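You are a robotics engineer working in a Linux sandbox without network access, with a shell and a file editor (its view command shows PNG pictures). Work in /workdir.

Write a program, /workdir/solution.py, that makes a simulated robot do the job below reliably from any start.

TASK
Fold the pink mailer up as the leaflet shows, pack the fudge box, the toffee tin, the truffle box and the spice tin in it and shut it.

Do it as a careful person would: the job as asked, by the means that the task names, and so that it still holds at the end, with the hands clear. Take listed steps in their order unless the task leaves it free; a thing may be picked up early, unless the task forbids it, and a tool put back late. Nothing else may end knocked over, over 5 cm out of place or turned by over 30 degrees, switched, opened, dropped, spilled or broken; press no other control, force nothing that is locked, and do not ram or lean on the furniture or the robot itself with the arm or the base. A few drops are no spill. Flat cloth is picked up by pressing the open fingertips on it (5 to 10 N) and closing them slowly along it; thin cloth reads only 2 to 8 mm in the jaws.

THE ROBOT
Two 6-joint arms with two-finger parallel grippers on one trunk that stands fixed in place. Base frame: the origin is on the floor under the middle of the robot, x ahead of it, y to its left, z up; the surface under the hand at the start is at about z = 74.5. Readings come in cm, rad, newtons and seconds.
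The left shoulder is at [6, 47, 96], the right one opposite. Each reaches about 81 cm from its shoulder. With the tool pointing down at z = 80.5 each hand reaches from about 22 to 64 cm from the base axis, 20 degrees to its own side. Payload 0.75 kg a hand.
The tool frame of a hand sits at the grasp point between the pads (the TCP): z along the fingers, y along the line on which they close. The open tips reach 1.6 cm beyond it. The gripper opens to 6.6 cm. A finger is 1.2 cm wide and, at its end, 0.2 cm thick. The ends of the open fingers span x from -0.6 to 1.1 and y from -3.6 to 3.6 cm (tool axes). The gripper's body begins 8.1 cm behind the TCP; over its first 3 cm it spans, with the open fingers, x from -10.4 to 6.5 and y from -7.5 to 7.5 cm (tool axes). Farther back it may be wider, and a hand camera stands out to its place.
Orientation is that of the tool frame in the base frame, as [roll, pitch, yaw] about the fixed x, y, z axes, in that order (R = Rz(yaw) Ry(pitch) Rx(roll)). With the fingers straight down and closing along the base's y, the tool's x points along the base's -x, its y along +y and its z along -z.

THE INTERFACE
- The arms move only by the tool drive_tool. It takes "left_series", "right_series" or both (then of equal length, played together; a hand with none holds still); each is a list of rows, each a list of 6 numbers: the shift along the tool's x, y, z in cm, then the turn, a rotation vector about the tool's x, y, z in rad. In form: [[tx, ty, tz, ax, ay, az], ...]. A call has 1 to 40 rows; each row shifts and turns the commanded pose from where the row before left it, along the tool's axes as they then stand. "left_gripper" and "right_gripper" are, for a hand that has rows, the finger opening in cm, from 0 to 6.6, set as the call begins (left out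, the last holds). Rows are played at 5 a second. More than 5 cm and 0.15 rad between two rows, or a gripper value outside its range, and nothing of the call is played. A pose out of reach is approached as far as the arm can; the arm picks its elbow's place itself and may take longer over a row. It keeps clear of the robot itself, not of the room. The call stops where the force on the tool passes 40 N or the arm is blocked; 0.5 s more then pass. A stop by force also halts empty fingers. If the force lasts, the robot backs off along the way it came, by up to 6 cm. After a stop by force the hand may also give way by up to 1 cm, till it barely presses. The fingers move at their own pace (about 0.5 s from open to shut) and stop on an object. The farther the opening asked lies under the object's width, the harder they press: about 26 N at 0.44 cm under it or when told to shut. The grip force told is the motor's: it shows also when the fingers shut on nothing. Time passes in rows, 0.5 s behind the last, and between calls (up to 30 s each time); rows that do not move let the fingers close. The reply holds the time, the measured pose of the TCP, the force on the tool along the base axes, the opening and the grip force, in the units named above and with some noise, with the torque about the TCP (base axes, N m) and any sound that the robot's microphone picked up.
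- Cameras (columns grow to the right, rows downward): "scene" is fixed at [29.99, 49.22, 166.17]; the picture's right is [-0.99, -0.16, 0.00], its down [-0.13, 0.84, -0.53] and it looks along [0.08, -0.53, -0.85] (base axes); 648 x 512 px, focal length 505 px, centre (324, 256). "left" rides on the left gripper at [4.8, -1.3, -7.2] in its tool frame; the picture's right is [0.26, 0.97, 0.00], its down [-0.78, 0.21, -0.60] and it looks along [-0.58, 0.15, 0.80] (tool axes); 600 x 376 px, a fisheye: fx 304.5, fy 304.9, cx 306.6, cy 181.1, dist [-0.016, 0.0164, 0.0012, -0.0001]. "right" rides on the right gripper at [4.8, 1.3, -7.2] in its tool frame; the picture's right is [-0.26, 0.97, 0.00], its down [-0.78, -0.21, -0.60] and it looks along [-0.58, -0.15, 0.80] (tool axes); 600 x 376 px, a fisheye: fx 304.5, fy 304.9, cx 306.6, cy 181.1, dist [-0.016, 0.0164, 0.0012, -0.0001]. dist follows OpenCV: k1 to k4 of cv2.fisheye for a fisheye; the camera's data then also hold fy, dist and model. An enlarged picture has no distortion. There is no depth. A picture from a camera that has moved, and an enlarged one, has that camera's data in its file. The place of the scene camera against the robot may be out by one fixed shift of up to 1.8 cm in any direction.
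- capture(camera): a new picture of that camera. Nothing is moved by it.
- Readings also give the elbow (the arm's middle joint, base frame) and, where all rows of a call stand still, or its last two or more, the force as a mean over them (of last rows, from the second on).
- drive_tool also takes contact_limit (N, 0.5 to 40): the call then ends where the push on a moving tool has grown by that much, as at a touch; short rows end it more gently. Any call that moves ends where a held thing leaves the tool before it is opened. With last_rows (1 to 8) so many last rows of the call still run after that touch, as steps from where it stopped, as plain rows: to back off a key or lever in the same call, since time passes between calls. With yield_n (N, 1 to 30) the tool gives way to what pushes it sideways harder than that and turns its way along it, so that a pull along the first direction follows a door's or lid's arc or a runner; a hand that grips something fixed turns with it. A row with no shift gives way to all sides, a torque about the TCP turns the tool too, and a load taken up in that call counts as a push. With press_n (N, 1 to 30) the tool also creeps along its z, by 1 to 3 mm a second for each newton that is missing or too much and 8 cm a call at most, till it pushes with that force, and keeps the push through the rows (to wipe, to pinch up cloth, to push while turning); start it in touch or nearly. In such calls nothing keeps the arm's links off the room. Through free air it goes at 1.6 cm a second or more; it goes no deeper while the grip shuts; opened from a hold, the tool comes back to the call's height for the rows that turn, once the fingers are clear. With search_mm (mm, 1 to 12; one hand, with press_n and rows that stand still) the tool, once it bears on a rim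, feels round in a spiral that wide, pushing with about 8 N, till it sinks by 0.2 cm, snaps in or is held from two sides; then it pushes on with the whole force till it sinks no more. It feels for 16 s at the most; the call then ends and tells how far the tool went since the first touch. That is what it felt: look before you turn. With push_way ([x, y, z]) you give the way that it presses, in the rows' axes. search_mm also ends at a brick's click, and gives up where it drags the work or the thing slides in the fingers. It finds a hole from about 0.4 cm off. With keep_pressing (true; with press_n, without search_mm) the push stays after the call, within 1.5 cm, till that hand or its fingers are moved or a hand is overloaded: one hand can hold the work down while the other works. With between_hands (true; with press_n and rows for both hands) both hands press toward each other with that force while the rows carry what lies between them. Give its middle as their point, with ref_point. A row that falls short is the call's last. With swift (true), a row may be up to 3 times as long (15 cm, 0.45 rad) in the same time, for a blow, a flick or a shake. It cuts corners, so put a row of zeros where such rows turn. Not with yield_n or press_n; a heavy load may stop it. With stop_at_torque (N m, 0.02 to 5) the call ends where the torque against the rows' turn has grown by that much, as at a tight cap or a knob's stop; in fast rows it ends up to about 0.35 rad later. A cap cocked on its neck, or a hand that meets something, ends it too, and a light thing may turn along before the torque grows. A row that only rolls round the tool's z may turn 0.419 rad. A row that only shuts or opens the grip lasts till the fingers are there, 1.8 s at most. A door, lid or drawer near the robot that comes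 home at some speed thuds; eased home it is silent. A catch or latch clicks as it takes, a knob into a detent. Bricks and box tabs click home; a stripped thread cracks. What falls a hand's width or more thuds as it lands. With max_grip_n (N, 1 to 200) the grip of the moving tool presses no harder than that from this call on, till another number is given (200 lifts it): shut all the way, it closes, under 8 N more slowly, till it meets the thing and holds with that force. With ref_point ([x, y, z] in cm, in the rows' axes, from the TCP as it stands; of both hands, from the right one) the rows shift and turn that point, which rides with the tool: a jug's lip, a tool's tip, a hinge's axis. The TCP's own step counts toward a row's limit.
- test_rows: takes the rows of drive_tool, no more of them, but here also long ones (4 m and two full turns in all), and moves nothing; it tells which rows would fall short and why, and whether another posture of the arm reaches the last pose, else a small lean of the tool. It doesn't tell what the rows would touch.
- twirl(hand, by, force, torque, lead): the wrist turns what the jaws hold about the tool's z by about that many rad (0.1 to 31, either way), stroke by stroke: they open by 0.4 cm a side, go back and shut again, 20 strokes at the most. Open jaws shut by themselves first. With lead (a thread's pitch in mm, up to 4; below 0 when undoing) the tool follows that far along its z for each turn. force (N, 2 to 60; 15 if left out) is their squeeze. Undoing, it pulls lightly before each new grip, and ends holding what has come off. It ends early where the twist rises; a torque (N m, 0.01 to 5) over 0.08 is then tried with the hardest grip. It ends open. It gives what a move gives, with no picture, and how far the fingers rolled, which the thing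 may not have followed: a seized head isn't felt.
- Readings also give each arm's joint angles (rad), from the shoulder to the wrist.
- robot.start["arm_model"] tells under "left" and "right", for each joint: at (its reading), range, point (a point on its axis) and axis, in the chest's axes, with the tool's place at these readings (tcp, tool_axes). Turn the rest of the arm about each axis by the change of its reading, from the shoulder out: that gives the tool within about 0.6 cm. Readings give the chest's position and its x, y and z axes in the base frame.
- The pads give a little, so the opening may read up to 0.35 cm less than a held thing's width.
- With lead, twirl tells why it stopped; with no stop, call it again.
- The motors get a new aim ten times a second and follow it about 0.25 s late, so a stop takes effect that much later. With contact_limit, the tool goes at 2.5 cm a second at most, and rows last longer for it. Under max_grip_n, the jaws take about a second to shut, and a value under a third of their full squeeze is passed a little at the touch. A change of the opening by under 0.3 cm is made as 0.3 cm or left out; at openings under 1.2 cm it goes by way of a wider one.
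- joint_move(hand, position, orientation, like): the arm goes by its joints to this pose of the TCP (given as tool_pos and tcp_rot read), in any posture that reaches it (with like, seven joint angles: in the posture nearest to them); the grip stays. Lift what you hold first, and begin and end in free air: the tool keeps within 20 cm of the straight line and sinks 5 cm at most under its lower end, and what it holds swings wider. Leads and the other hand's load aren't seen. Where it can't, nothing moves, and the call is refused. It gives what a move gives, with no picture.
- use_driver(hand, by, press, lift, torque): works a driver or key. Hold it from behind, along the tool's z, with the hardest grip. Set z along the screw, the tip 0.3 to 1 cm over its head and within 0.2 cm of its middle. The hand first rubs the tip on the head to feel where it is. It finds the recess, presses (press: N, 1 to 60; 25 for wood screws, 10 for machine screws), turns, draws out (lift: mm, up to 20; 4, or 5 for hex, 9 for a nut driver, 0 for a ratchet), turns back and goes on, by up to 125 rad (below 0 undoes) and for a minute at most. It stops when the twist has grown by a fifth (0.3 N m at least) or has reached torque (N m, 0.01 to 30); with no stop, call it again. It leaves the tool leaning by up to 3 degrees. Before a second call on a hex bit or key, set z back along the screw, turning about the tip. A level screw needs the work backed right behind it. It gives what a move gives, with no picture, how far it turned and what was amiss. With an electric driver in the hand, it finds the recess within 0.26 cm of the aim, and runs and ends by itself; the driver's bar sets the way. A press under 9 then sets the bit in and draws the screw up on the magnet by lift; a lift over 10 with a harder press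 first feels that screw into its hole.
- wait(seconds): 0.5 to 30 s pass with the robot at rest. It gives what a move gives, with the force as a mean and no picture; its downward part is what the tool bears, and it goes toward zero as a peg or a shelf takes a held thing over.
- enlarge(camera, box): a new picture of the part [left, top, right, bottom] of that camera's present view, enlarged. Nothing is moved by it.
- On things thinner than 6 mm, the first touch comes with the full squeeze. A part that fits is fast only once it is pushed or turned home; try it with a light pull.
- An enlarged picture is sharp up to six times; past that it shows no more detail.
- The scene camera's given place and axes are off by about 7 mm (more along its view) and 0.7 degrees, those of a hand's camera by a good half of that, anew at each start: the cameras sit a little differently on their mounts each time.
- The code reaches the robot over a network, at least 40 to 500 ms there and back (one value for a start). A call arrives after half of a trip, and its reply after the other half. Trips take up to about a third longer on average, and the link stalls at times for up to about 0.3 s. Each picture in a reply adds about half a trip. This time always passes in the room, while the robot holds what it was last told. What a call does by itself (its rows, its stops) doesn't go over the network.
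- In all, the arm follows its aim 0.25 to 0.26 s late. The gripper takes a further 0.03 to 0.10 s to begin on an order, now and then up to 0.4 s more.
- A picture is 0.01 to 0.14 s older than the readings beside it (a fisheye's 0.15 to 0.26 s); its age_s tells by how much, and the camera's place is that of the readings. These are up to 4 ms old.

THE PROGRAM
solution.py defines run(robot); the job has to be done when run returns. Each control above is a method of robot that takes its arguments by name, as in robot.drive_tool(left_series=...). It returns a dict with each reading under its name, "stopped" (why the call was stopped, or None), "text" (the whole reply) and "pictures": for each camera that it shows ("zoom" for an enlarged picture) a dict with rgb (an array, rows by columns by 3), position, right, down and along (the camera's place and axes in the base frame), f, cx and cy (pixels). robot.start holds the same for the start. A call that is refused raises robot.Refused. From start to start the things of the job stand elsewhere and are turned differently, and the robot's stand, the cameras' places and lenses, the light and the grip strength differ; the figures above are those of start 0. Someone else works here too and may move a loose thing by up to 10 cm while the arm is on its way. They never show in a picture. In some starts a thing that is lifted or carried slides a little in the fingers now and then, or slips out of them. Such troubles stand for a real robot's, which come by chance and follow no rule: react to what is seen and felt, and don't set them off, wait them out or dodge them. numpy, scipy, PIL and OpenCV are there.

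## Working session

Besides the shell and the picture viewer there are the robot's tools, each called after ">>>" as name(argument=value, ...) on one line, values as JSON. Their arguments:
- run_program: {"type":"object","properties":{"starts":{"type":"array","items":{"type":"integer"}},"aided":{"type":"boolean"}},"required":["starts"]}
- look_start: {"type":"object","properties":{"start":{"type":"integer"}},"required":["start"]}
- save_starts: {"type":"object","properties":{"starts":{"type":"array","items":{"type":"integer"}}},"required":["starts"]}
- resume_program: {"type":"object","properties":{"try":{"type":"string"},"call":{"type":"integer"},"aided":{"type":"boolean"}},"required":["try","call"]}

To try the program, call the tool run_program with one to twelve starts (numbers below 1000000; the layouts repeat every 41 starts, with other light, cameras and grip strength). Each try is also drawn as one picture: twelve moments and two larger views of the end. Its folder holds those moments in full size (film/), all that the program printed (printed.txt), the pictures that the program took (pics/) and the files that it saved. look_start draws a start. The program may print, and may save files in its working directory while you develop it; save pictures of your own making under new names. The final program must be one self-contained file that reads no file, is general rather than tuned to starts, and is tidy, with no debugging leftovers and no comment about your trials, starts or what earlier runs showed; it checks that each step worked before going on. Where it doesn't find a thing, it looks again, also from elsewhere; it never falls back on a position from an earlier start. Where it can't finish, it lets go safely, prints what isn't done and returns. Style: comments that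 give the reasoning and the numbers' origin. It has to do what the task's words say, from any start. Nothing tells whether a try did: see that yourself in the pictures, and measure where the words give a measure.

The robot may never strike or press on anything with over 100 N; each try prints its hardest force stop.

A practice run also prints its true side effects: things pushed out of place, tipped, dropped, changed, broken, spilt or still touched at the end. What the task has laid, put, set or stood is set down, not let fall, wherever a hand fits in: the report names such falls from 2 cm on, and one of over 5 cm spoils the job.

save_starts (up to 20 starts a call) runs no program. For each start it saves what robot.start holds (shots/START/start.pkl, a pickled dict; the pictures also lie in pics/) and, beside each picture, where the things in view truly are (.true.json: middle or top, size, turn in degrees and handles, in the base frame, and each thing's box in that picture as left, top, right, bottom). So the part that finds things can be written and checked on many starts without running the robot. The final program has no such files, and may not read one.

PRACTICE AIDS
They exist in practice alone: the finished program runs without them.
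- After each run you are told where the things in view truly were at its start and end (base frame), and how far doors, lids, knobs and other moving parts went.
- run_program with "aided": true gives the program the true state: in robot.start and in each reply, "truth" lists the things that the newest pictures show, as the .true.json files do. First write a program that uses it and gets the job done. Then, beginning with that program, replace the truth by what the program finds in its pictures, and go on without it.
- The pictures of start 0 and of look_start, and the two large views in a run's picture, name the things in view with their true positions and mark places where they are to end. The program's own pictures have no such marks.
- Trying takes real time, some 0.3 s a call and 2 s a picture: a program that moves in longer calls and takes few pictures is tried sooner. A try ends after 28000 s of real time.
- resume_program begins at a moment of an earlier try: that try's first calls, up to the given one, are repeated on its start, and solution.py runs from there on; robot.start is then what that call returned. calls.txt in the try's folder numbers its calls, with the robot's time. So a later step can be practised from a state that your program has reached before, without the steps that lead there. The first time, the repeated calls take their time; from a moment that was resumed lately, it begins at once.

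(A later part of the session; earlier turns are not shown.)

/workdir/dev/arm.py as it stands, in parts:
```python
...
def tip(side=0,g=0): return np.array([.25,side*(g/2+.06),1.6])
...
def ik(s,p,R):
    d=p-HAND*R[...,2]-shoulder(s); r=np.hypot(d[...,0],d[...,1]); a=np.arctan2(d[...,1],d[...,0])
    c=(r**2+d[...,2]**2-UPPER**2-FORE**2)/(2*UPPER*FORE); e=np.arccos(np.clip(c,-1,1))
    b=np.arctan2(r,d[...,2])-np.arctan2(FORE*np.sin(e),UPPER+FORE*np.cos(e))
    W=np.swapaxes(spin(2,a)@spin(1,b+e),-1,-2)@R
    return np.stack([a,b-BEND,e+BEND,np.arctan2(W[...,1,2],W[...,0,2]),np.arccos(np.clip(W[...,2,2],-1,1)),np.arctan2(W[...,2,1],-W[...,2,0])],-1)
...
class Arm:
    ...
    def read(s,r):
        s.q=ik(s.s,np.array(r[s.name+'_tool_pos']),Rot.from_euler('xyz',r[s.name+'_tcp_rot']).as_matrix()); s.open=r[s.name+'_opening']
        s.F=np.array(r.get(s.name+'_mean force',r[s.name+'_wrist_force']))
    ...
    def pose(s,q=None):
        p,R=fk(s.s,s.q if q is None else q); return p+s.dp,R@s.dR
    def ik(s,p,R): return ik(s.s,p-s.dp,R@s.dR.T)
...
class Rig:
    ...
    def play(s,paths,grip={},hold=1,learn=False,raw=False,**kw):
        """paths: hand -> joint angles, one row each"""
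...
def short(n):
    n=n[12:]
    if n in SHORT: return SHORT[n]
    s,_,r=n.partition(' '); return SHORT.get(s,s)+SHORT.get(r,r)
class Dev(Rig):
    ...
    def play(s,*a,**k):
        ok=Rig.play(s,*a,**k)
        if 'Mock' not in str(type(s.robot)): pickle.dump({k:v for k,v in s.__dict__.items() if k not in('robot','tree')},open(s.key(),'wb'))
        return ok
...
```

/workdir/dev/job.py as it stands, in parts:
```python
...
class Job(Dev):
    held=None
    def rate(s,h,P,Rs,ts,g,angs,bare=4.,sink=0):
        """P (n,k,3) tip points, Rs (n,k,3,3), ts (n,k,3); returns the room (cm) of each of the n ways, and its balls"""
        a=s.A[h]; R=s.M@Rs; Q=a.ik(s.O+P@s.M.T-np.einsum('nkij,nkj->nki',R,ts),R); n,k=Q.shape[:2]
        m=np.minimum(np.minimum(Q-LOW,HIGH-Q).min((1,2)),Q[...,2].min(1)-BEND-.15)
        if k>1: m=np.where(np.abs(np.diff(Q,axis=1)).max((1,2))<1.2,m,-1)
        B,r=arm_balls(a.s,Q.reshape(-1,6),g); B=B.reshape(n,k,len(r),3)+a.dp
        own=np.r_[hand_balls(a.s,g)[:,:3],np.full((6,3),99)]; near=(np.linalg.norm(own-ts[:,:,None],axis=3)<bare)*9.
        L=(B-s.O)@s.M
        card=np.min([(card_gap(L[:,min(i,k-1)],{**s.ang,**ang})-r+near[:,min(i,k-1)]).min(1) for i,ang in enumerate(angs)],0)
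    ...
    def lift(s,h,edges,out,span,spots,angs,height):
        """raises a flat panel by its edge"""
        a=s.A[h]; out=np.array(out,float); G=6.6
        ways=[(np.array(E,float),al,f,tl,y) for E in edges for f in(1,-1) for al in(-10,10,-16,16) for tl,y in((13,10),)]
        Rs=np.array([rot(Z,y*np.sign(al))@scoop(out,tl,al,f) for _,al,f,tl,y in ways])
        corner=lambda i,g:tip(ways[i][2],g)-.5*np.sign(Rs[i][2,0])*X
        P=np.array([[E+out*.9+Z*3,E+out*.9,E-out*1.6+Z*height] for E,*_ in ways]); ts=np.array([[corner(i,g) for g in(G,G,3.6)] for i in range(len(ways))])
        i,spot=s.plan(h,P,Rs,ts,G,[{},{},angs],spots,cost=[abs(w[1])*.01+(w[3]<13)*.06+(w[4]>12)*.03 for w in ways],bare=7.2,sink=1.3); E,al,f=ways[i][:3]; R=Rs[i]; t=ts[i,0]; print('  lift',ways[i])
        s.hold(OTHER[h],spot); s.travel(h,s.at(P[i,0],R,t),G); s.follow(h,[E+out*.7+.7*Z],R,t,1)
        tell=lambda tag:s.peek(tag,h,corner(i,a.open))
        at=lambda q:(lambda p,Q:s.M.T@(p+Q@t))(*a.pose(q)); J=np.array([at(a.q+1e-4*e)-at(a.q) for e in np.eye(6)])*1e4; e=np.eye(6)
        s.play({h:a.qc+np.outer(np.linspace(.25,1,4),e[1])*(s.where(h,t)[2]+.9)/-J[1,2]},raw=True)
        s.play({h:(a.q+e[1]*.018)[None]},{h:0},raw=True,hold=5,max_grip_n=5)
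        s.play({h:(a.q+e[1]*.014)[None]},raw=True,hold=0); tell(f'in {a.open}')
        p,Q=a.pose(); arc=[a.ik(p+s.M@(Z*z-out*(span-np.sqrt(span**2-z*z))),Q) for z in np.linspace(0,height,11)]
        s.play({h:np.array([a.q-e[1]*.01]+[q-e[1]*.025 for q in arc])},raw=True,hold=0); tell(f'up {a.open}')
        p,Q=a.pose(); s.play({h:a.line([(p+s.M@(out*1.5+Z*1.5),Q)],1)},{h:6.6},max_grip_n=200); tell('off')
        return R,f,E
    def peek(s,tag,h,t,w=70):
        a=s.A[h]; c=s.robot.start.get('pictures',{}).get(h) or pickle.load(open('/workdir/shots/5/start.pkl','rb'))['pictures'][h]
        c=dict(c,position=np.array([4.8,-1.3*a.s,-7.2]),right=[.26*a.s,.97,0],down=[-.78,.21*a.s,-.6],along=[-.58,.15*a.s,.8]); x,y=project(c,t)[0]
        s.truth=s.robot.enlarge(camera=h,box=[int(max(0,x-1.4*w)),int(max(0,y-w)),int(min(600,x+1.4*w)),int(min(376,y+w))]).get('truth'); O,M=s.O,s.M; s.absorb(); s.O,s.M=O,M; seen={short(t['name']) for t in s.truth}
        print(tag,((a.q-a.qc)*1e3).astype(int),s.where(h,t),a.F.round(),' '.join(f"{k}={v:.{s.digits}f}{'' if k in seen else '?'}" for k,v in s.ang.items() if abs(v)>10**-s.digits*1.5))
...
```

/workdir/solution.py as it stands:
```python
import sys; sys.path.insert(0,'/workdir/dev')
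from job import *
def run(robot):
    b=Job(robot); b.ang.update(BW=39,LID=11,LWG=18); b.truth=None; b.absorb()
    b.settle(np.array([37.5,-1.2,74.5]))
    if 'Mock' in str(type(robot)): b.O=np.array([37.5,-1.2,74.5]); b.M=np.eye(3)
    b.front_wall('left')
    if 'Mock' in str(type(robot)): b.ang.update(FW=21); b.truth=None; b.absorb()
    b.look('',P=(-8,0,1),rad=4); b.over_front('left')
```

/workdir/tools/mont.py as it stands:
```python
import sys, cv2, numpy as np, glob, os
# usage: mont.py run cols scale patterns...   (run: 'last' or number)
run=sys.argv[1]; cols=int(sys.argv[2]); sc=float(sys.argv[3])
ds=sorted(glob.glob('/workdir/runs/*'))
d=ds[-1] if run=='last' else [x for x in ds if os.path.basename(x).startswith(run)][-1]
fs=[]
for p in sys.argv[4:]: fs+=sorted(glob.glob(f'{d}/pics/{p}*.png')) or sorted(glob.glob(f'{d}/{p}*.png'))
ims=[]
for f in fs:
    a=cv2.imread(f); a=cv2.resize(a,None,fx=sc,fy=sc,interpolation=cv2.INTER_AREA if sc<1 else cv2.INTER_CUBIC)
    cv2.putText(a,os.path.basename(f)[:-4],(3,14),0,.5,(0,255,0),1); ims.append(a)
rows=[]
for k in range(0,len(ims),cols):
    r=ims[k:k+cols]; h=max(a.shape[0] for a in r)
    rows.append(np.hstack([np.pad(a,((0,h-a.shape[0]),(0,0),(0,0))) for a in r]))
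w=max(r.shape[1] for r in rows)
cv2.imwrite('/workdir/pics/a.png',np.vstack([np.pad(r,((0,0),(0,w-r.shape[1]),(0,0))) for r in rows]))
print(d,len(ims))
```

>>> resume_program(try="041_start5", call=48, aided=true)

```text
start 5: the program crashed; ended at 131 s after 24 calls; force stops 0; side effects: gift is still touched; picture: runs/055_start5/film.png
truly, at the start (base frame, cm): pink mailer middle [33.4, -2.4, 74.6], turned -93.0 degrees; fudge box middle [41.5, 40.4, 76.3], turned 143.0 degrees; pink mailer inside top [33.8, -2.4, 74.8], turned -93.0 degrees; toffee tin middle [35.6, 33.6, 76.3], turned 132.0 degrees; truffle box middle [34.4, -45.9, 76.3], turned 6.0 degrees; spice tin middle [34.0, -36.9, 76.3], turned -5.0 degrees; pink mailer left outer wall middle [34.2, 9.8, 74.6], turned to -0.0 degrees (shut 90.0, open 0.0); pink mailer left wall top middle [34.4, 13.1, 74.6], turned to 0.0 degrees (shut 90.0, open 0.0); pink mailer left inner wall middle [34.6, 16.2, 74.6], turned to 0.0 degrees (shut 90.0, open 0.0); pink mailer left front ear middle [25.7, 9.6, 74.6], turned to -0.0 degrees (shut 90.0, open 0.0); pink mailer left back ear middle [42.5, 8.6, 74.6], turned to 0.0 degrees (shut 90.0, open 0.0); pink mailer right inner wall middle [32.3, -21.0, 74.6], turned to 0.0 degrees (shut 90.0, open 0.0); pink mailer right wall top middle [32.5, -17.8, 74.6], turned to 0.0 degrees (shut 90.0, open 0.0); pink mailer front wall middle [24.9, -1.9, 74.6], turned to 0.0 degrees (shut 90.0, open 0.0); pink mailer back wall middle [42.0, -2.9, 74.6], turned to -0.0 degrees (shut 90.0, open 0.0); pink mailer right outer wall middle [32.7, -14.6, 74.6], turned to -0.0 degrees (shut 90.0, open 0.0)
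truly, at the end (base frame, cm): pink mailer middle [37.1, -1.3, 74.6], turned -90.0 degrees; fudge box middle [41.5, 40.4, 76.3], turned 143.0 degrees; pink mailer inside top [37.5, -1.3, 74.8], turned -90.0 degrees; toffee tin middle [35.6, 33.6, 76.3], turned 132.0 degrees; truffle box middle [34.4, -45.9, 76.3], turned 6.0 degrees; spice tin middle [34.0, -36.9, 76.3], turned -5.0 degrees; pink mailer back wall middle [45.0, -1.3, 76.5], turned to 38.9 degrees (shut 90.0, open 0.0); pink mailer front wall middle [28.6, -1.3, 74.6], turned to 0.0 degrees (shut 90.0, open 0.0); pink mailer left front ear middle [28.7, 10.2, 74.7], turned to 0.0 degrees (shut 90.0, open 0.0); pink mailer right outer wall middle [37.1, -13.5, 74.7], turned to 0.0 degrees (shut 90.0, open 0.0); pink mailer right back ear middle [44.9, -12.8, 76.4], turned to 0.6 degrees (shut 90.0, open 0.0); pink mailer left outer wall middle [37.1, 11.0, 74.7], turned to 0.0 degrees (shut 90.0, open 0.0); pink mailer lid middle [50.8, -1.3, 82.5], turned to 11.0 degrees (shut 90.0, open 0.0); pink mailer left back ear middle [44.9, 10.2, 76.4], turned to 0.0 degrees (shut 90.0, open 0.0); pink mailer right front ear middle [28.7, -12.8, 74.7], turned to 1.2 degrees (shut 90.0, open 0.0); pink mailer right wall top middle [37.1, -16.8, 74.7], turned to -0.1 degrees (shut 90.0, open 0.0)
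truly, parts that move: pink mailer left outer wall turns from 90 (shut) to 0 (open) degrees: -0 at the start, -0 to -0 on the way, 0 at the end; pink mailer left wall top turns from 90 (shut) to 0 (open) degrees: 0 at the start, -0.2 to 0 on the way, -0.1 at the end; pink mailer left inner wall turns from 90 (shut) to 0 (open) degrees: 0 at the start, 0 to 0.2 on the way, 0.1 at the end; pink mailer left front ear turns from 90 (shut) to 0 (open) degrees: -0 at the start, -0 to -0 on the way, 0 at the end; pink mailer left back ear turns from 90 (shut) to 0 (open) degrees: 0 at the start, 0 to 0 on the way, 0 at the end; pink mailer right inner wall turns from 90 (shut) to 0 (open) degrees: 0 at the start, 0 to 0.2 on the way, 0.1 at the end; pink mailer right wall top turns from 90 (shut) to 0 (open) degrees: 0 at the start, -0.2 to 0 on the way, -0.1 at the end; pink mailer front wall turns from 90 (shut) to 0 (open) degrees: 0 at the start, 0 to 0 on the way, 0 at the end
settled 108.4 [[37.1, -1.2, 74.7] yaw 0 tilt 0] BW=39? LID=11? LWG=18?
  plan 12 [3.91 0.48 4.97] hold ((1, 0, 0.3), 25, 100, -90) [2.13 5.96 4.91] 4.4
  lift (array([-11.48,   5.  ,   0.  ]), -10, -1, 13, 10)
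in 2.73 [ -8 -13   1   1   0  -6] [-11.04   5.05   0.18] [-3. -1.  7.] BW=39 LID=11 LWG=18?
up 0.0 [-4 24  7  8  0 -9] [-8.52  5.07  4.07] [-2.  1. -8.] BW=39 LID=11 LWG=18?
off [  3  20  -1   3 -10   2] [-13.04   5.76   4.77] [  6. -13.  -6.] BW=39 LID=11 LWG=18?
 130.5 [[37.1, -1.3, 74.6] yaw 0 tilt 0] BW=39 LID=11 LWG=18?
Traceback (most recent call last):
  File "solution.py", line 9, in run
    b.look('',P=(-8,0,1),rad=4); b.over_front('left')
                                 ~~~~~~~~~~~~^^^^^^^^
  File "/workdir/dev/job.py", line 121, in over_front
    a=b.A[h]; s=a.s; fw=b.ang['FW']; assert fw>10; g=6.6; v=2.6*s
                                            ^^^^^
AssertionError
```

```bash
cd /workdir; ls runs/055_start5/pics | grep png; python3 tools/mont.py last 3 0.8 '08?_zoom' ; tail -16 runs/055_start5/calls.txt
```

```text
066_zoom.png
077_zoom.png
089_zoom.png
091_zoom.png
093_zoom.png
094_zoom.png
/workdir/runs/055_start5 1
57 108.4 s drive_tool
58 108.6 s enlarge
59 112.1 s drive_tool
60 114.0 s drive_tool
61 114.9 s drive_tool
62 118.8 s drive_tool
63 120.4 s drive_tool
64 122.0 s drive_tool
65 124.4 s drive_tool
66 125.3 s drive_tool
67 125.5 s enlarge
68 128.7 s drive_tool
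69 128.9 s enlarge
70 130.5 s drive_tool
71 130.7 s enlarge
72 130.9 s enlarge
```

View /workdir/pics/a.png

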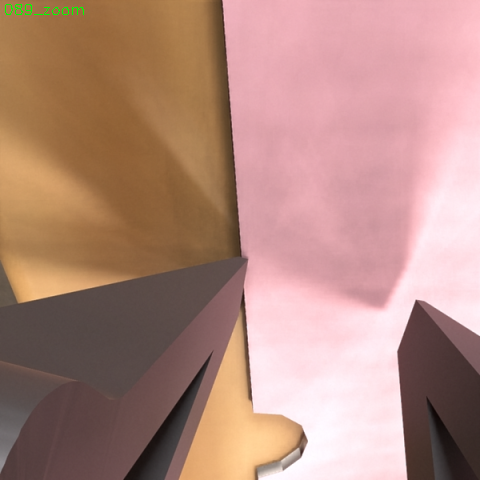

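```bash
cd /workdir; python3 - <<'E'
s=open('dev/job.py').read()
s=s.replace("""        tell=lambda tag:s.peek""","""        band=(a.qc-a.q)[1]; print('  band',band)
        tell=lambda tag:s.peek""")
s=s.replace("""        s.play({h:(a.q+e[1]*.018)[None]},{h:0},raw=True,hold=5,max_grip_n=5)
        s.play({h:(a.q+e[1]*.014)[None]},raw=True,hold=0); tell(f'in {a.open}')""","""        tell('down'); s.play({h:(a.q+e[1]*(band+.011))[None]},{h:0},raw=True,hold=3,max_grip_n=5); tell(f'in {a.open}')
        s.play({h:(a.q+e[1]*(band+.007))[None]},raw=True,hold=0); tell(f'in {a.open}')""")
open('dev/job.py','w').write(s)
E
sed -i '/b.settle/d' solution.py; tools/py tools/dry.py t108.4 | grep -E "plan|lift|dry|Err" | cut -c1-200
```

```text
  plan 12 [3.91 0.78 5.01] hold ((1, 0, 0.3), 25, 100, -90) [2.13 5.96 4.82] 4.4
  lift (array([-11.48,   5.  ,   0.  ]), -10, -1, 13, 10)Traceback (most recent call last):
  File "/workdir/tools/dry.py", line 28, in <module>
    import os; os.chdir('/tmp'); m=Mock(sys.argv[1]); runpy.run_path('/workdir/solution.py')['run'](m); print('dry ok',m.r['clock'])
                                                      ~~~~~~~~~~~~~~~~~~~~~~~~~~~~~~~~~~~~~~~~~~~~~^^^
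  File "/workdir/solution.py", line 6, in run
    b.front_wall('left')
    ~~~~~~~~~~~~^^^^^^^^
  File "/workdir/dev/job.py", line 120, in front_wall
    s=SIDES[h]; b.lift(h,[(-11.48,v*s,0) for v in(2.6,5)],(-1,0,0),5.83,[(u,-v*s,.3) for u,v in((1,0),(3,0),(1,3),(1,6))],{'FW':40},3.8)
                ~~~~~~^^^^^^^^^^^^^^^^^^^^^^^^^^^^^^^^^^^^^^^^^^^^^^^^^^^^^^^^^^^^^^^^^^^^^^^^^^^^^^^^^^^^^^^^^^^^^^^^^^^^^^^^^^^^^^^^^^
  File "/workdir/dev/job.py", line 78, in lift
    tell('down'); s.play({h:(a.q+e[1]*(band+.011))[None]},{h:0},raw=True,hold=3,max_grip_n=5); tell(f'in {a.open}')
    ~~~~^^^^^^^^
  File "/workdir/dev/job.py", line 75, in <lambda>
    tell=lambda tag:s.peek(tag,h,corner(i,a.open))
                    ~~~~~~^^^^^^^^^^^^^^^^^^^^^^^^
  File "/workdir/dev/job.py", line 87, in peek
    s.truth=s.robot.enlarge(camera=h,box=[int(max(0,x-1.4*w)),int(max(0,y-w)),int(min(600,x+1.4*w)),int(min(376,y+w))]).get('truth'); O,M=s.O,s.M; s.absorb(); s.O,s.M=O,M; seen={short(t['name']) for t in s.truth}
                                                                                                                                                                                                            ^^^^^^^
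TypeError: 'NoneType' object is not iterable
```

>>> resume_program(try="055_start5", call=57, aided=true)

```text
start 5: the program crashed; ended at 132 s after 17 calls; force stops 0; side effects: gift is still touched; picture: runs/056_start5/film.png
truly, at the start (base frame, cm): pink mailer middle [33.4, -2.4, 74.6], turned -93.0 degrees; fudge box middle [41.5, 40.4, 76.3], turned 143.0 degrees; pink mailer inside top [33.8, -2.4, 74.8], turned -93.0 degrees; toffee tin middle [35.6, 33.6, 76.3], turned 132.0 degrees; truffle box middle [34.4, -45.9, 76.3], turned 6.0 degrees; spice tin middle [34.0, -36.9, 76.3], turned -5.0 degrees; pink mailer left outer wall middle [34.2, 9.8, 74.6], turned to -0.0 degrees (shut 90.0, open 0.0); pink mailer left wall top middle [34.4, 13.1, 74.6], turned to 0.0 degrees (shut 90.0, open 0.0); pink mailer left inner wall middle [34.6, 16.2, 74.6], turned to 0.0 degrees (shut 90.0, open 0.0); pink mailer left front ear middle [25.7, 9.6, 74.6], turned to -0.0 degrees (shut 90.0, open 0.0); pink mailer left back ear middle [42.5, 8.6, 74.6], turned to 0.0 degrees (shut 90.0, open 0.0); pink mailer right inner wall middle [32.3, -21.0, 74.6], turned to 0.0 degrees (shut 90.0, open 0.0); pink mailer right wall top middle [32.5, -17.8, 74.6], turned to 0.0 degrees (shut 90.0, open 0.0); pink mailer front wall middle [24.9, -1.9, 74.6], turned to 0.0 degrees (shut 90.0, open 0.0); pink mailer back wall middle [42.0, -2.9, 74.6], turned to -0.0 degrees (shut 90.0, open 0.0); pink mailer right outer wall middle [32.7, -14.6, 74.6], turned to -0.0 degrees (shut 90.0, open 0.0)
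truly, at the end (base frame, cm): pink mailer middle [37.2, -1.3, 74.6], turned -91.0 degrees; fudge box middle [41.5, 40.4, 76.3], turned 143.0 degrees; pink mailer inside top [37.6, -1.3, 74.8], turned -91.0 degrees; toffee tin middle [35.6, 33.6, 76.3], turned 132.0 degrees; truffle box middle [34.4, -45.9, 76.3], turned 6.0 degrees; spice tin middle [34.0, -36.9, 76.3], turned -5.0 degrees; pink mailer back wall middle [45.2, -1.4, 76.5], turned to 38.9 degrees (shut 90.0, open 0.0); pink mailer front wall middle [28.7, -1.2, 74.7], turned to 0.0 degrees (shut 90.0, open 0.0); pink mailer left front ear middle [29.0, 10.3, 74.7], turned to 0.0 degrees (shut 90.0, open 0.0); pink mailer right outer wall middle [37.1, -13.6, 74.7], turned to 0.1 degrees (shut 90.0, open 0.0); pink mailer right back ear middle [44.9, -12.9, 76.4], turned to 0.6 degrees (shut 90.0, open 0.0); pink mailer left outer wall middle [37.4, 10.9, 74.7], turned to 0.0 degrees (shut 90.0, open 0.0); pink mailer lid middle [50.9, -1.5, 82.5], turned to 11.0 degrees (shut 90.0, open 0.0); pink mailer left back ear middle [45.2, 10.1, 76.4], turned to 0.0 degrees (shut 90.0, open 0.0); pink mailer right front ear middle [28.7, -12.7, 74.7], turned to 1.2 degrees (shut 90.0, open 0.0); pink mailer right wall top middle [37.1, -16.8, 74.7], turned to -0.1 degrees (shut 90.0, open 0.0)
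truly, parts that move: pink mailer left outer wall turns from 90 (shut) to 0 (open) degrees: -0 at the start, -0 to -0 on the way, 0 at the end; pink mailer left wall top turns from 90 (shut) to 0 (open) degrees: 0 at the start, -0.2 to 0 on the way, -0.1 at the end; pink mailer left inner wall turns from 90 (shut) to 0 (open) degrees: 0 at the start, 0 to 0.2 on the way, 0.1 at the end; pink mailer left front ear turns from 90 (shut) to 0 (open) degrees: -0 at the start, -0 to -0 on the way, 0 at the end; pink mailer left back ear turns from 90 (shut) to 0 (open) degrees: 0 at the start, 0 to 0 on the way, 0 at the end; pink mailer right inner wall turns from 90 (shut) to 0 (open) degrees: 0 at the start, 0 to 0.2 on the way, 0.1 at the end; pink mailer right wall top turns from 90 (shut) to 0 (open) degrees: 0 at the start, -0.2 to 0 on the way, -0.1 at the end; pink mailer front wall turns from 90 (shut) to 0 (open) degrees: 0 at the start, 0 to 0 on the way, 0 at the end
  plan 12 [3.91 0.48 4.97] hold ((1, 0, 0.3), 25, 100, -90) [2.13 5.96 4.91] 4.4
  lift (array([-11.48,   5.  ,   0.  ]), -10, -1, 13, 10)
  band 0.01527831576692995
down [ -4 -32   0  11   5  -7] [-12.14   5.31  -0.01] [-6. 12. 14.] BW=39 LID=11 LWG=18?
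in 4.9 [ -9 -23   1   9   5  -9] [-11.72   5.26  -0.02] [-4.  5. 10.] BW=39 LID=11 LWG=18?
in 3.04 [ -6 -17   0   3   5  -9] [-11.12   5.2   -0.04] [-4.  1.  7.] BW=39 LID=11 LWG=18?
up 0.0 [ -5  24   7  16   0 -17] [-8.41  5.2   3.91] [-1.  2. -8.] BW=39 LID=11 LWG=18?
off [  1  26 -11   4   2   1] [-12.89   5.8    4.59] [  6. -12.  -6.] BW=39 LID=11 LWG=18?
 130.9 [[37.2, -1.3, 74.6] yaw -1 tilt 0] BW=39 LID=11 LWG=18?
Traceback (most recent call last):
  File "solution.py", line 8, in run
    b.look('',P=(-8,0,1),rad=4); b.over_front('left')
                                 ~~~~~~~~~~~~^^^^^^^^
  File "/workdir/dev/job.py", line 122, in over_front
    a=b.A[h]; s=a.s; fw=b.ang['FW']; assert fw>10; g=6.6; v=2.6*s
                                            ^^^^^
AssertionError
```

```bash
cd /workdir; ls runs/056_start5/pics | grep png | tr '\n' ' '; python3 tools/mont.py last 4 0.7 '08[5-9]_zoom' '09[0-3]_zoom'
```

```text
078_zoom.png 087_zoom.png 089_zoom.png 092_zoom.png 094_zoom.png 096_zoom.png 097_zoom.png /workdir/runs/056_start5 3
```

View /workdir/pics/a.png

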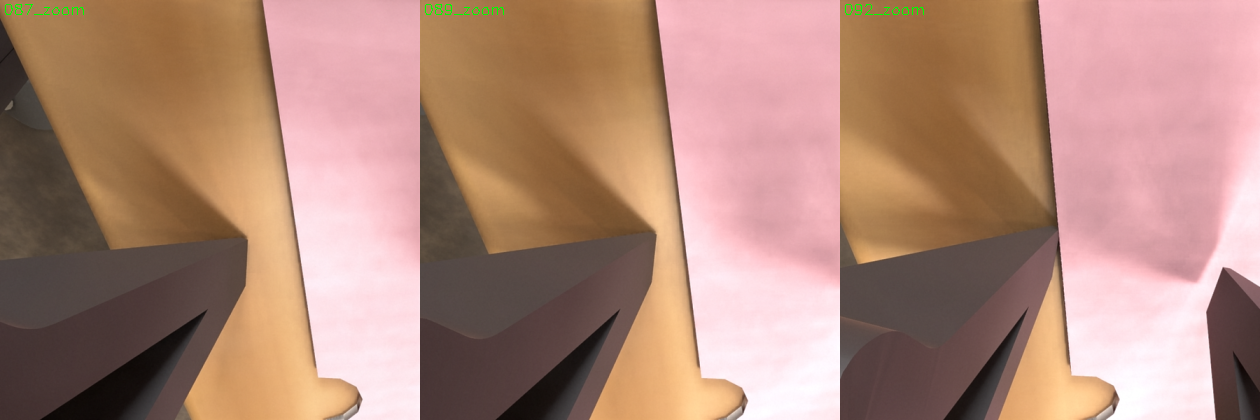

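```bash
cd /workdir; python3 - <<'E'
s=open('dev/job.py').read()
i=s.index("        tell('down');"); j=s.index("        p,Q=a.pose(); arc=")
s=s[:i]+'''        p,Q=a.pose(); q=a.ik(p-s.M@out*1.1,Q); s.play({h:np.array([(q+a.q)/2,q])+e[1]*(band+.010)},{h:1.6},raw=True,hold=3,max_grip_n=4.5); tell(f'in {a.open}')
        lag=a.qc-a.q; lag[1]=band+.007; s.play({h:(a.q+lag)[None]},raw=True,hold=0); tell(f'in {a.open}'); lag=a.qc-a.q; lag[1]=-.025
'''+s[j:]
s=s.replace("np.array([a.q-e[1]*.01]+[q-e[1]*.025 for q in arc])","np.array([a.q+lag+e[1]*.015]+[q+lag for q in arc])")
s=s.replace("seen={short(t['name']) for t in s.truth}","seen={short(t['name']) for t in s.truth or []}")
open('dev/job.py','w').write(s)
E
sed -i 's/for t in s.truth}/for t in s.truth or []}/' dev/arm.py; tools/py tools/dry.py t108.4 | grep -E "plan|lift|dry|Err" | cut -c1-200
```

```text
  plan 12 [3.91 0.78 5.01] hold ((1, 0, 0.3), 25, 100, -90) [2.13 5.96 4.82] 4.4
  lift (array([-11.48,   5.  ,   0.  ]), -10, -1, 13, 10)
  plan 16 [4.2  2.16 5.72] hold ((2, -17.5, 0.3), 0, 90, -90) [2.65 7.8  7.32] 7.3
dry ok 151.4
```

>>> resume_program(try="055_start5", call=57, aided=true)

```text
start 5: the program crashed; ended at 131 s after 16 calls; force stops 0; side effects: gift is still touched; picture: runs/057_start5/film.png
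truly, at the start (base frame, cm): pink mailer middle [33.4, -2.4, 74.6], turned -93.0 degrees; fudge box middle [41.5, 40.4, 76.3], turned 143.0 degrees; pink mailer inside top [33.8, -2.4, 74.8], turned -93.0 degrees; toffee tin middle [35.6, 33.6, 76.3], turned 132.0 degrees; truffle box middle [34.4, -45.9, 76.3], turned 6.0 degrees; spice tin middle [34.0, -36.9, 76.3], turned -5.0 degrees; pink mailer left outer wall middle [34.2, 9.8, 74.6], turned to -0.0 degrees (shut 90.0, open 0.0); pink mailer left wall top middle [34.4, 13.1, 74.6], turned to 0.0 degrees (shut 90.0, open 0.0); pink mailer left inner wall middle [34.6, 16.2, 74.6], turned to 0.0 degrees (shut 90.0, open 0.0); pink mailer left front ear middle [25.7, 9.6, 74.6], turned to -0.0 degrees (shut 90.0, open 0.0); pink mailer left back ear middle [42.5, 8.6, 74.6], turned to 0.0 degrees (shut 90.0, open 0.0); pink mailer right inner wall middle [32.3, -21.0, 74.6], turned to 0.0 degrees (shut 90.0, open 0.0); pink mailer right wall top middle [32.5, -17.8, 74.6], turned to 0.0 degrees (shut 90.0, open 0.0); pink mailer front wall middle [24.9, -1.9, 74.6], turned to 0.0 degrees (shut 90.0, open 0.0); pink mailer back wall middle [42.0, -2.9, 74.6], turned to -0.0 degrees (shut 90.0, open 0.0); pink mailer right outer wall middle [32.7, -14.6, 74.6], turned to -0.0 degrees (shut 90.0, open 0.0)
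truly, at the end (base frame, cm): pink mailer middle [37.0, -1.2, 74.6], turned -90.0 degrees; fudge box middle [41.5, 40.4, 76.3], turned 143.0 degrees; pink mailer inside top [37.4, -1.2, 74.8], turned -90.0 degrees; toffee tin middle [35.6, 33.6, 76.3], turned 132.0 degrees; truffle box middle [34.4, -45.9, 76.3], turned 6.0 degrees; spice tin middle [34.0, -36.9, 76.3], turned -5.0 degrees; pink mailer back wall middle [45.0, -1.2, 76.5], turned to 38.9 degrees (shut 90.0, open 0.0); pink mailer front wall middle [28.5, -1.2, 74.7], turned to 0.6 degrees (shut 90.0, open 0.0); pink mailer left front ear middle [28.6, 10.2, 74.7], turned to 0.0 degrees (shut 90.0, open 0.0); pink mailer right outer wall middle [37.1, -13.5, 74.7], turned to 0.0 degrees (shut 90.0, open 0.0); pink mailer right back ear middle [44.9, -12.7, 76.4], turned to 0.6 degrees (shut 90.0, open 0.0); pink mailer left outer wall middle [37.0, 11.0, 74.7], turned to 0.0 degrees (shut 90.0, open 0.0); pink mailer lid middle [50.8, -1.2, 82.5], turned to 11.0 degrees (shut 90.0, open 0.0); pink mailer left back ear middle [44.8, 10.3, 76.4], turned to 0.0 degrees (shut 90.0, open 0.0); pink mailer right front ear middle [28.7, -12.7, 74.7], turned to 1.2 degrees (shut 90.0, open 0.0); pink mailer right wall top middle [37.1, -16.7, 74.7], turned to -0.1 degrees (shut 90.0, open 0.0)
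truly, parts that move: pink mailer left outer wall turns from 90 (shut) to 0 (open) degrees: -0 at the start, -0 to -0 on the way, 0 at the end; pink mailer left wall top turns from 90 (shut) to 0 (open) degrees: 0 at the start, -0.1 to 0 on the way, -0.1 at the end; pink mailer left inner wall turns from 90 (shut) to 0 (open) degrees: 0 at the start, 0 to 0.1 on the way, 0.1 at the end; pink mailer left front ear turns from 90 (shut) to 0 (open) degrees: -0 at the start, -0 to -0 on the way, 0 at the end; pink mailer left back ear turns from 90 (shut) to 0 (open) degrees: 0 at the start, 0 to 0 on the way, 0 at the end; pink mailer right inner wall turns from 90 (shut) to 0 (open) degrees: 0 at the start, 0 to 0.1 on the way, 0.1 at the end; pink mailer right wall top turns from 90 (shut) to 0 (open) degrees: 0 at the start, -0.1 to 0 on the way, -0.1 at the end; pink mailer front wall turns from 90 (shut) to 0 (open) degrees: 0 at the start, 0 to 0.6 on the way, 0.6 at the end
  plan 12 [3.91 0.48 4.97] hold ((1, 0, 0.3), 25, 100, -90) [2.13 5.96 4.91] 4.4
  lift (array([-11.48,   5.  ,   0.  ]), -10, -1, 13, 10)
  band 0.014290205236722309
in 5.92 [-20 -27   7   0   8 -13] [-11.78   5.26   0.01] [-13.  14.  12.] BW=39 LID=11 LWG=18?
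in 5.25 [-15 -16   1   1  10 -15] [-11.19   5.21  -0.02] [-10.  10.   8.] BW=39 LID=11 LWG=18?
up 2.67 [-4 25  8 12 -2 -8] [-7.93  5.34  3.92] [-1.  2. -7.] BW=39 LID=11 LWG=18?
off [ 2 25 -9  3  1  4] [-11.15   5.77   4.9 ] [  7. -13.  -6.] BW=39 LID=11 LWG=18?
 130.7 [[37.0, -1.2, 74.6] yaw 0 tilt 0] BW=39 LID=11 LWG=18?
Traceback (most recent call last):
  File "solution.py", line 8, in run
    b.look('',P=(-8,0,1),rad=4); b.over_front('left')
                                 ~~~~~~~~~~~~^^^^^^^^
  File "/workdir/dev/job.py", line 122, in over_front
    a=b.A[h]; s=a.s; fw=b.ang['FW']; assert fw>10; g=6.6; v=2.6*s
                                            ^^^^^
AssertionError
```

```bash
cd /workdir; python3 - <<'E'
s=open('dev/job.py').read()
s=s.replace("""        s.play({h:np.array([a.q+lag+e[1]*.015]+[q+lag for q in arc])},raw=True,hold=0); tell(f'up {a.open}')""","""        Q=np.array([a.q+lag+e[1]*.015]+[q+lag for q in arc])
        for q in np.split(Q,s.split): s.play({h:q},raw=True,hold=0); tell(f'up {a.open} {s.r[h+"_gripper_force"]}')""").replace("    held=None\n","    held=None; split=[]\n")
open('dev/job.py','w').write(s)
E
sed -i "s/    b.front_wall('left')/    b.split=[2,3,4,6,8]; b.digits=1; b.front_wall('left')/" solution.py; tools/py tools/dry.py t108.4 | grep -E "dry|Err" | cut -c1-200
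```

```text
dry ok 155.4
```

>>> resume_program(try="055_start5", call=57, aided=true)

```text
start 5: the program crashed; ended at 138 s after 26 calls; force stops 0; side effects: gift is still touched; picture: runs/058_start5/film.png
truly, at the start (base frame, cm): pink mailer middle [33.4, -2.4, 74.6], turned -93.0 degrees; fudge box middle [41.5, 40.4, 76.3], turned 143.0 degrees; pink mailer inside top [33.8, -2.4, 74.8], turned -93.0 degrees; toffee tin middle [35.6, 33.6, 76.3], turned 132.0 degrees; truffle box middle [34.4, -45.9, 76.3], turned 6.0 degrees; spice tin middle [34.0, -36.9, 76.3], turned -5.0 degrees; pink mailer left outer wall middle [34.2, 9.8, 74.6], turned to -0.0 degrees (shut 90.0, open 0.0); pink mailer left wall top middle [34.4, 13.1, 74.6], turned to 0.0 degrees (shut 90.0, open 0.0); pink mailer left inner wall middle [34.6, 16.2, 74.6], turned to 0.0 degrees (shut 90.0, open 0.0); pink mailer left front ear middle [25.7, 9.6, 74.6], turned to -0.0 degrees (shut 90.0, open 0.0); pink mailer left back ear middle [42.5, 8.6, 74.6], turned to 0.0 degrees (shut 90.0, open 0.0); pink mailer right inner wall middle [32.3, -21.0, 74.6], turned to 0.0 degrees (shut 90.0, open 0.0); pink mailer right wall top middle [32.5, -17.8, 74.6], turned to 0.0 degrees (shut 90.0, open 0.0); pink mailer front wall middle [24.9, -1.9, 74.6], turned to 0.0 degrees (shut 90.0, open 0.0); pink mailer back wall middle [42.0, -2.9, 74.6], turned to -0.0 degrees (shut 90.0, open 0.0); pink mailer right outer wall middle [32.7, -14.6, 74.6], turned to -0.0 degrees (shut 90.0, open 0.0)
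truly, at the end (base frame, cm): pink mailer middle [37.0, -1.2, 74.6], turned -90.0 degrees; fudge box middle [41.5, 40.4, 76.3], turned 143.0 degrees; pink mailer inside top [37.4, -1.2, 74.8], turned -90.0 degrees; toffee tin middle [35.6, 33.6, 76.3], turned 132.0 degrees; truffle box middle [34.4, -45.9, 76.3], turned 6.0 degrees; spice tin middle [34.0, -36.9, 76.3], turned -5.0 degrees; pink mailer back wall middle [45.0, -1.2, 76.5], turned to 38.9 degrees (shut 90.0, open 0.0); pink mailer front wall middle [28.5, -1.3, 74.7], turned to 0.3 degrees (shut 90.0, open 0.0); pink mailer left front ear middle [28.6, 10.2, 74.7], turned to 0.0 degrees (shut 90.0, open 0.0); pink mailer right outer wall middle [37.1, -13.5, 74.7], turned to 0.0 degrees (shut 90.0, open 0.0); pink mailer right back ear middle [44.9, -12.7, 76.4], turned to 0.6 degrees (shut 90.0, open 0.0); pink mailer left outer wall middle [37.0, 11.0, 74.7], turned to 0.0 degrees (shut 90.0, open 0.0); pink mailer lid middle [50.8, -1.2, 82.5], turned to 11.0 degrees (shut 90.0, open 0.0); pink mailer left back ear middle [44.8, 10.3, 76.4], turned to 0.0 degrees (shut 90.0, open 0.0); pink mailer right front ear middle [28.7, -12.7, 74.7], turned to 1.2 degrees (shut 90.0, open 0.0); pink mailer right wall top middle [37.1, -16.7, 74.7], turned to -0.1 degrees (shut 90.0, open 0.0)
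truly, parts that move: pink mailer left outer wall turns from 90 (shut) to 0 (open) degrees: -0 at the start, -0 to -0 on the way, 0 at the end; pink mailer left wall top turns from 90 (shut) to 0 (open) degrees: 0 at the start, -0.1 to 0 on the way, -0.1 at the end; pink mailer left inner wall turns from 90 (shut) to 0 (open) degrees: 0 at the start, 0 to 0.1 on the way, 0.1 at the end; pink mailer left front ear turns from 90 (shut) to 0 (open) degrees: -0 at the start, -0 to -0 on the way, 0 at the end; pink mailer left back ear turns from 90 (shut) to 0 (open) degrees: 0 at the start, 0 to 0 on the way, 0 at the end; pink mailer right inner wall turns from 90 (shut) to 0 (open) degrees: 0 at the start, 0 to 0.1 on the way, 0.1 at the end; pink mailer right wall top turns from 90 (shut) to 0 (open) degrees: 0 at the start, -0.1 to 0 on the way, -0.1 at the end; pink mailer front wall turns from 90 (shut) to 0 (open) degrees: 0 at the start, 0 to 4.4 on the way, 0.3 at the end
  plan 12 [3.91 0.48 4.97] hold ((1, 0, 0.3), 25, 100, -90) [2.13 5.96 4.91] 4.4
  lift (array([-11.48,   5.  ,   0.  ]), -10, -1, 13, 10)
  band 0.014034443860838963
in 4.9 [-17 -24   8   0   5  -8] [-11.18   5.24  -0.01] [-12.  11.  11.] BW=38.9 LID=11.0 TF=-0.4? LWG=18.0? RBE=0.6 RFE=1.2
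in 4.87 [-18 -20   7   0   7  -8] [-11.17   5.23  -0.02] [-12.  13.   8.] BW=38.9 LID=11.0 TF=-0.4? LWG=18.0? RBE=0.6 RFE=1.2
up 4.9 3.4 [-17  25   6  -1   8 -14] [-11.18   5.23  -0.02] [-8.  2. -7.] FW=0.2 BW=38.9 LID=11.0 TF=-0.4? LWG=18.0? RBE=0.6 RFE=1.2
up 4.9 4.1 [-17  31   6  -2   1  -7] [-11.19   5.22   0.07] [-3. -8. -9.] FW=1.1 BW=38.9 LID=11.0 TF=-0.4? LWG=18.0? RBE=0.6 RFE=1.2
up 4.9 2.8 [-18  32   7  -1   0  -8] [-11.19   5.22   0.4 ] [-5. -4. -9.] FW=4.4 BW=38.9 LID=11.0 TF=-0.4? LWG=18.0? RBE=0.6 RFE=1.2
up 3.6 0.1 [-1 23  3  4  3 -2] [-9.47  5.32  1.8 ] [-1.  1. -8.] FW=0.3 BW=38.9 LID=11.0 TF=-0.4? LWG=18.0? RBE=0.6 RFE=1.2
up 1.8 0.0 [-3 23 10  8 -6 -5] [-8.44  5.18  2.65] [-2.  2. -9.] FW=0.3 BW=38.9 LID=11.0 TF=-0.4? LWG=18.0? RBE=0.6 RFE=1.2
up 1.51 0.0 [-3 24  7  8  0 -3] [-7.35  5.23  4.19] [-2.  1. -7.] FW=0.3 BW=38.9 LID=11.0 TF=-0.4? LWG=18.0? RBE=0.6 RFE=1.2
off [ 0 21 -5  3  1  0] [-11.24   5.84   5.08] [  7. -13.  -6.] FW=0.3 BW=38.9 LID=11.0 TF=-0.4? LWG=18.0? RBE=0.6 RFE=1.2
 136.8 [[37.0, -1.2, 74.6] yaw 0 tilt 0] FW=0.3 BW=38.9 LID=11.0 TF=-0.4? LWG=18.0? RBE=0.6 RFE=1.2
Traceback (most recent call last):
  File "solution.py", line 8, in run
    b.look('',P=(-8,0,1),rad=4); b.over_front('left')
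                                 ~~~~~~~~~~~~^^^^^^^^
  File "/workdir/dev/job.py", line 123, in over_front
    a=b.A[h]; s=a.s; fw=b.ang['FW']; assert fw>10; g=6.6; v=2.6*s
                                            ^^^^^
AssertionError
```

```bash
cd /workdir; tail -18 runs/058_start5/calls.txt | head -12; cat > solution.py <<'E'
import sys; sys.path.insert(0,'/workdir/dev')
from job import *
def run(robot):
    b=Job(robot); b.ang.update(BW=0,LID=0,LWG=0,TF=0,RBE=0,RFE=0); h='left'; a=b.A[h]; b.digits=1
    p,Q=a.pose(); lag=a.qc-a.q; t=tip(-1,a.open)+.5*X; span=5.83; f=lambda z:span-np.sqrt(span**2-z*z)
    b.peek('',h,t,22)
    for z in np.arange(.12,1.3,.12):
        b.play({h:(a.ik(p+Z*z+X*(f(z+.4)-f(.4)),Q)+lag)[None]},raw=True,hold=0); b.peek(f'{a.open} {b.r[h+"_gripper_force"]}',h,t,22)
E
```

```text
66 124.7 s enlarge
67 125.9 s drive_tool
68 126.1 s enlarge
69 127.3 s drive_tool
70 127.6 s enlarge
71 128.6 s drive_tool
72 128.8 s enlarge
73 129.8 s drive_tool
74 130.1 s enlarge
75 131.8 s drive_tool
76 132.0 s enlarge
77 133.2 s drive_tool
```

>>> resume_program(try="058_start5", call=73, aided=true)

```text
start 5: the program ran to its end; ended at 143 s after 22 calls; force stops 0; side effects: gift is still touched; picture: runs/059_start5/film.png
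truly, at the start (base frame, cm): pink mailer middle [33.4, -2.4, 74.6], turned -93.0 degrees; fudge box middle [41.5, 40.4, 76.3], turned 143.0 degrees; pink mailer inside top [33.8, -2.4, 74.8], turned -93.0 degrees; toffee tin middle [35.6, 33.6, 76.3], turned 132.0 degrees; truffle box middle [34.4, -45.9, 76.3], turned 6.0 degrees; spice tin middle [34.0, -36.9, 76.3], turned -5.0 degrees; pink mailer left outer wall middle [34.2, 9.8, 74.6], turned to -0.0 degrees (shut 90.0, open 0.0); pink mailer left wall top middle [34.4, 13.1, 74.6], turned to 0.0 degrees (shut 90.0, open 0.0); pink mailer left inner wall middle [34.6, 16.2, 74.6], turned to 0.0 degrees (shut 90.0, open 0.0); pink mailer left front ear middle [25.7, 9.6, 74.6], turned to -0.0 degrees (shut 90.0, open 0.0); pink mailer left back ear middle [42.5, 8.6, 74.6], turned to 0.0 degrees (shut 90.0, open 0.0); pink mailer right inner wall middle [32.3, -21.0, 74.6], turned to 0.0 degrees (shut 90.0, open 0.0); pink mailer right wall top middle [32.5, -17.8, 74.6], turned to 0.0 degrees (shut 90.0, open 0.0); pink mailer front wall middle [24.9, -1.9, 74.6], turned to 0.0 degrees (shut 90.0, open 0.0); pink mailer back wall middle [42.0, -2.9, 74.6], turned to -0.0 degrees (shut 90.0, open 0.0); pink mailer right outer wall middle [32.7, -14.6, 74.6], turned to -0.0 degrees (shut 90.0, open 0.0)
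truly, at the end (base frame, cm): pink mailer middle [37.0, -1.2, 74.6], turned -90.0 degrees; fudge box middle [41.5, 40.4, 76.3], turned 143.0 degrees; pink mailer inside top [37.4, -1.2, 74.8], turned -90.0 degrees; toffee tin middle [35.6, 33.6, 76.3], turned 132.0 degrees; truffle box middle [34.4, -45.9, 76.3], turned 6.0 degrees; spice tin middle [34.0, -36.9, 76.3], turned -5.0 degrees; pink mailer front wall middle [28.5, -1.3, 74.7], turned to 0.3 degrees (shut 90.0, open 0.0); pink mailer back wall middle [45.0, -1.2, 76.5], turned to 38.9 degrees (shut 90.0, open 0.0); pink mailer left front ear middle [28.6, 10.2, 74.7], turned to 0.0 degrees (shut 90.0, open 0.0); pink mailer right outer wall middle [37.1, -13.5, 74.7], turned to 0.0 degrees (shut 90.0, open 0.0); pink mailer right back ear middle [44.9, -12.7, 76.4], turned to 0.6 degrees (shut 90.0, open 0.0); pink mailer left outer wall middle [37.0, 11.0, 74.7], turned to 0.0 degrees (shut 90.0, open 0.0); pink mailer lid middle [50.8, -1.2, 82.5], turned to 11.0 degrees (shut 90.0, open 0.0); pink mailer left back ear middle [44.8, 10.3, 76.4], turned to 0.0 degrees (shut 90.0, open 0.0); pink mailer right front ear middle [28.7, -12.7, 74.7], turned to 1.2 degrees (shut 90.0, open 0.0); pink mailer right wall top middle [37.1, -16.7, 74.7], turned to -0.1 degrees (shut 90.0, open 0.0)
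truly, parts that move: pink mailer left outer wall turns from 90 (shut) to 0 (open) degrees: -0 at the start, -0 to -0 on the way, 0 at the end; pink mailer left wall top turns from 90 (shut) to 0 (open) degrees: 0 at the start, -0.1 to 0 on the way, -0.1 at the end; pink mailer left inner wall turns from 90 (shut) to 0 (open) degrees: 0 at the start, 0 to 0.1 on the way, 0.1 at the end; pink mailer left front ear turns from 90 (shut) to 0 (open) degrees: -0 at the start, -0 to -0 on the way, 0 at the end; pink mailer left back ear turns from 90 (shut) to 0 (open) degrees: 0 at the start, 0 to 0 on the way, 0 at the end; pink mailer right inner wall turns from 90 (shut) to 0 (open) degrees: 0 at the start, 0 to 0.1 on the way, 0.1 at the end; pink mailer right wall top turns from 90 (shut) to 0 (open) degrees: 0 at the start, -0.1 to 0 on the way, -0.1 at the end; pink mailer front wall turns from 90 (shut) to 0 (open) degrees: 0 at the start, 0 to 6.6 on the way, 0.3 at the end
 [-18  32   7  -1   0  -8] [-11.09   5.22   0.4 ] [-5. -4. -9.] FW=4.5 BW=38.9 LID=11.0 RBE=0.6 RFE=1.2
4.9 2.9 [-17  32   6  -5   1  -4] [-11.09   5.21   0.54] [ -6.  -3. -10.] FW=5.6 BW=38.9 LID=11.0 RBE=0.6 RFE=1.2
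4.87 2.9 [-18  32   7  -4   0  -8] [-11.1    5.22   0.64] [ -5.  -4. -10.] FW=6.6 BW=38.9 LID=11.0 RBE=0.6 RFE=1.2
3.92 0.0 [-2 24  2  1  5  0] [-10.18   5.38   1.26] [-1.  1. -7.] FW=0.3 BW=38.9 LID=11.0 RBE=0.6 RFE=1.2
1.83 0.0 [-3 24  1  6  3 -4] [-10.13   5.29   1.39] [ 1. -4. -7.] FW=0.3 BW=38.9 LID=11.0 RBE=0.6 RFE=1.2
1.51 0.1 [-2 24  1  7  4 -4] [-10.09   5.33   1.52] [ 0.  0. -6.] FW=0.3 BW=38.9 LID=11.0 RBE=0.6 RFE=1.2
1.51 0.1 [-3 26  1  9  4 -6] [-10.08   5.35   1.56] [-2.  2. -7.] FW=0.3 BW=38.9 LID=11.0 RBE=0.6 RFE=1.2
1.51 0.1 [-3 27  1 11  5 -8] [-10.06   5.4    1.62] [-2.  2. -8.] FW=0.3 BW=38.9 LID=11.0 RBE=0.6 RFE=1.2
1.51 0.1 [-3 28  0 11  5 -7] [-10.02   5.36   1.72] [-1. -0. -8.] FW=0.3 BW=38.9 LID=11.0 RBE=0.6 RFE=1.2
1.51 0.0 [-3 29  0 11  3 -8] [-9.99  5.37  1.78] [-1.  1. -8.] FW=0.3 BW=38.9 LID=11.0 RBE=0.6 RFE=1.2
1.51 0.0 [-3 27  0 11  2 -8] [-9.93  5.32  2.01] [ 1. -2. -7.] FW=0.3 BW=38.9 LID=11.0 RBE=0.6 RFE=1.2
```

```bash
cd /workdir; python3 tools/mont.py last 6 0.42 '*_zoom'
```

```text
/workdir/runs/059_start5 12
```

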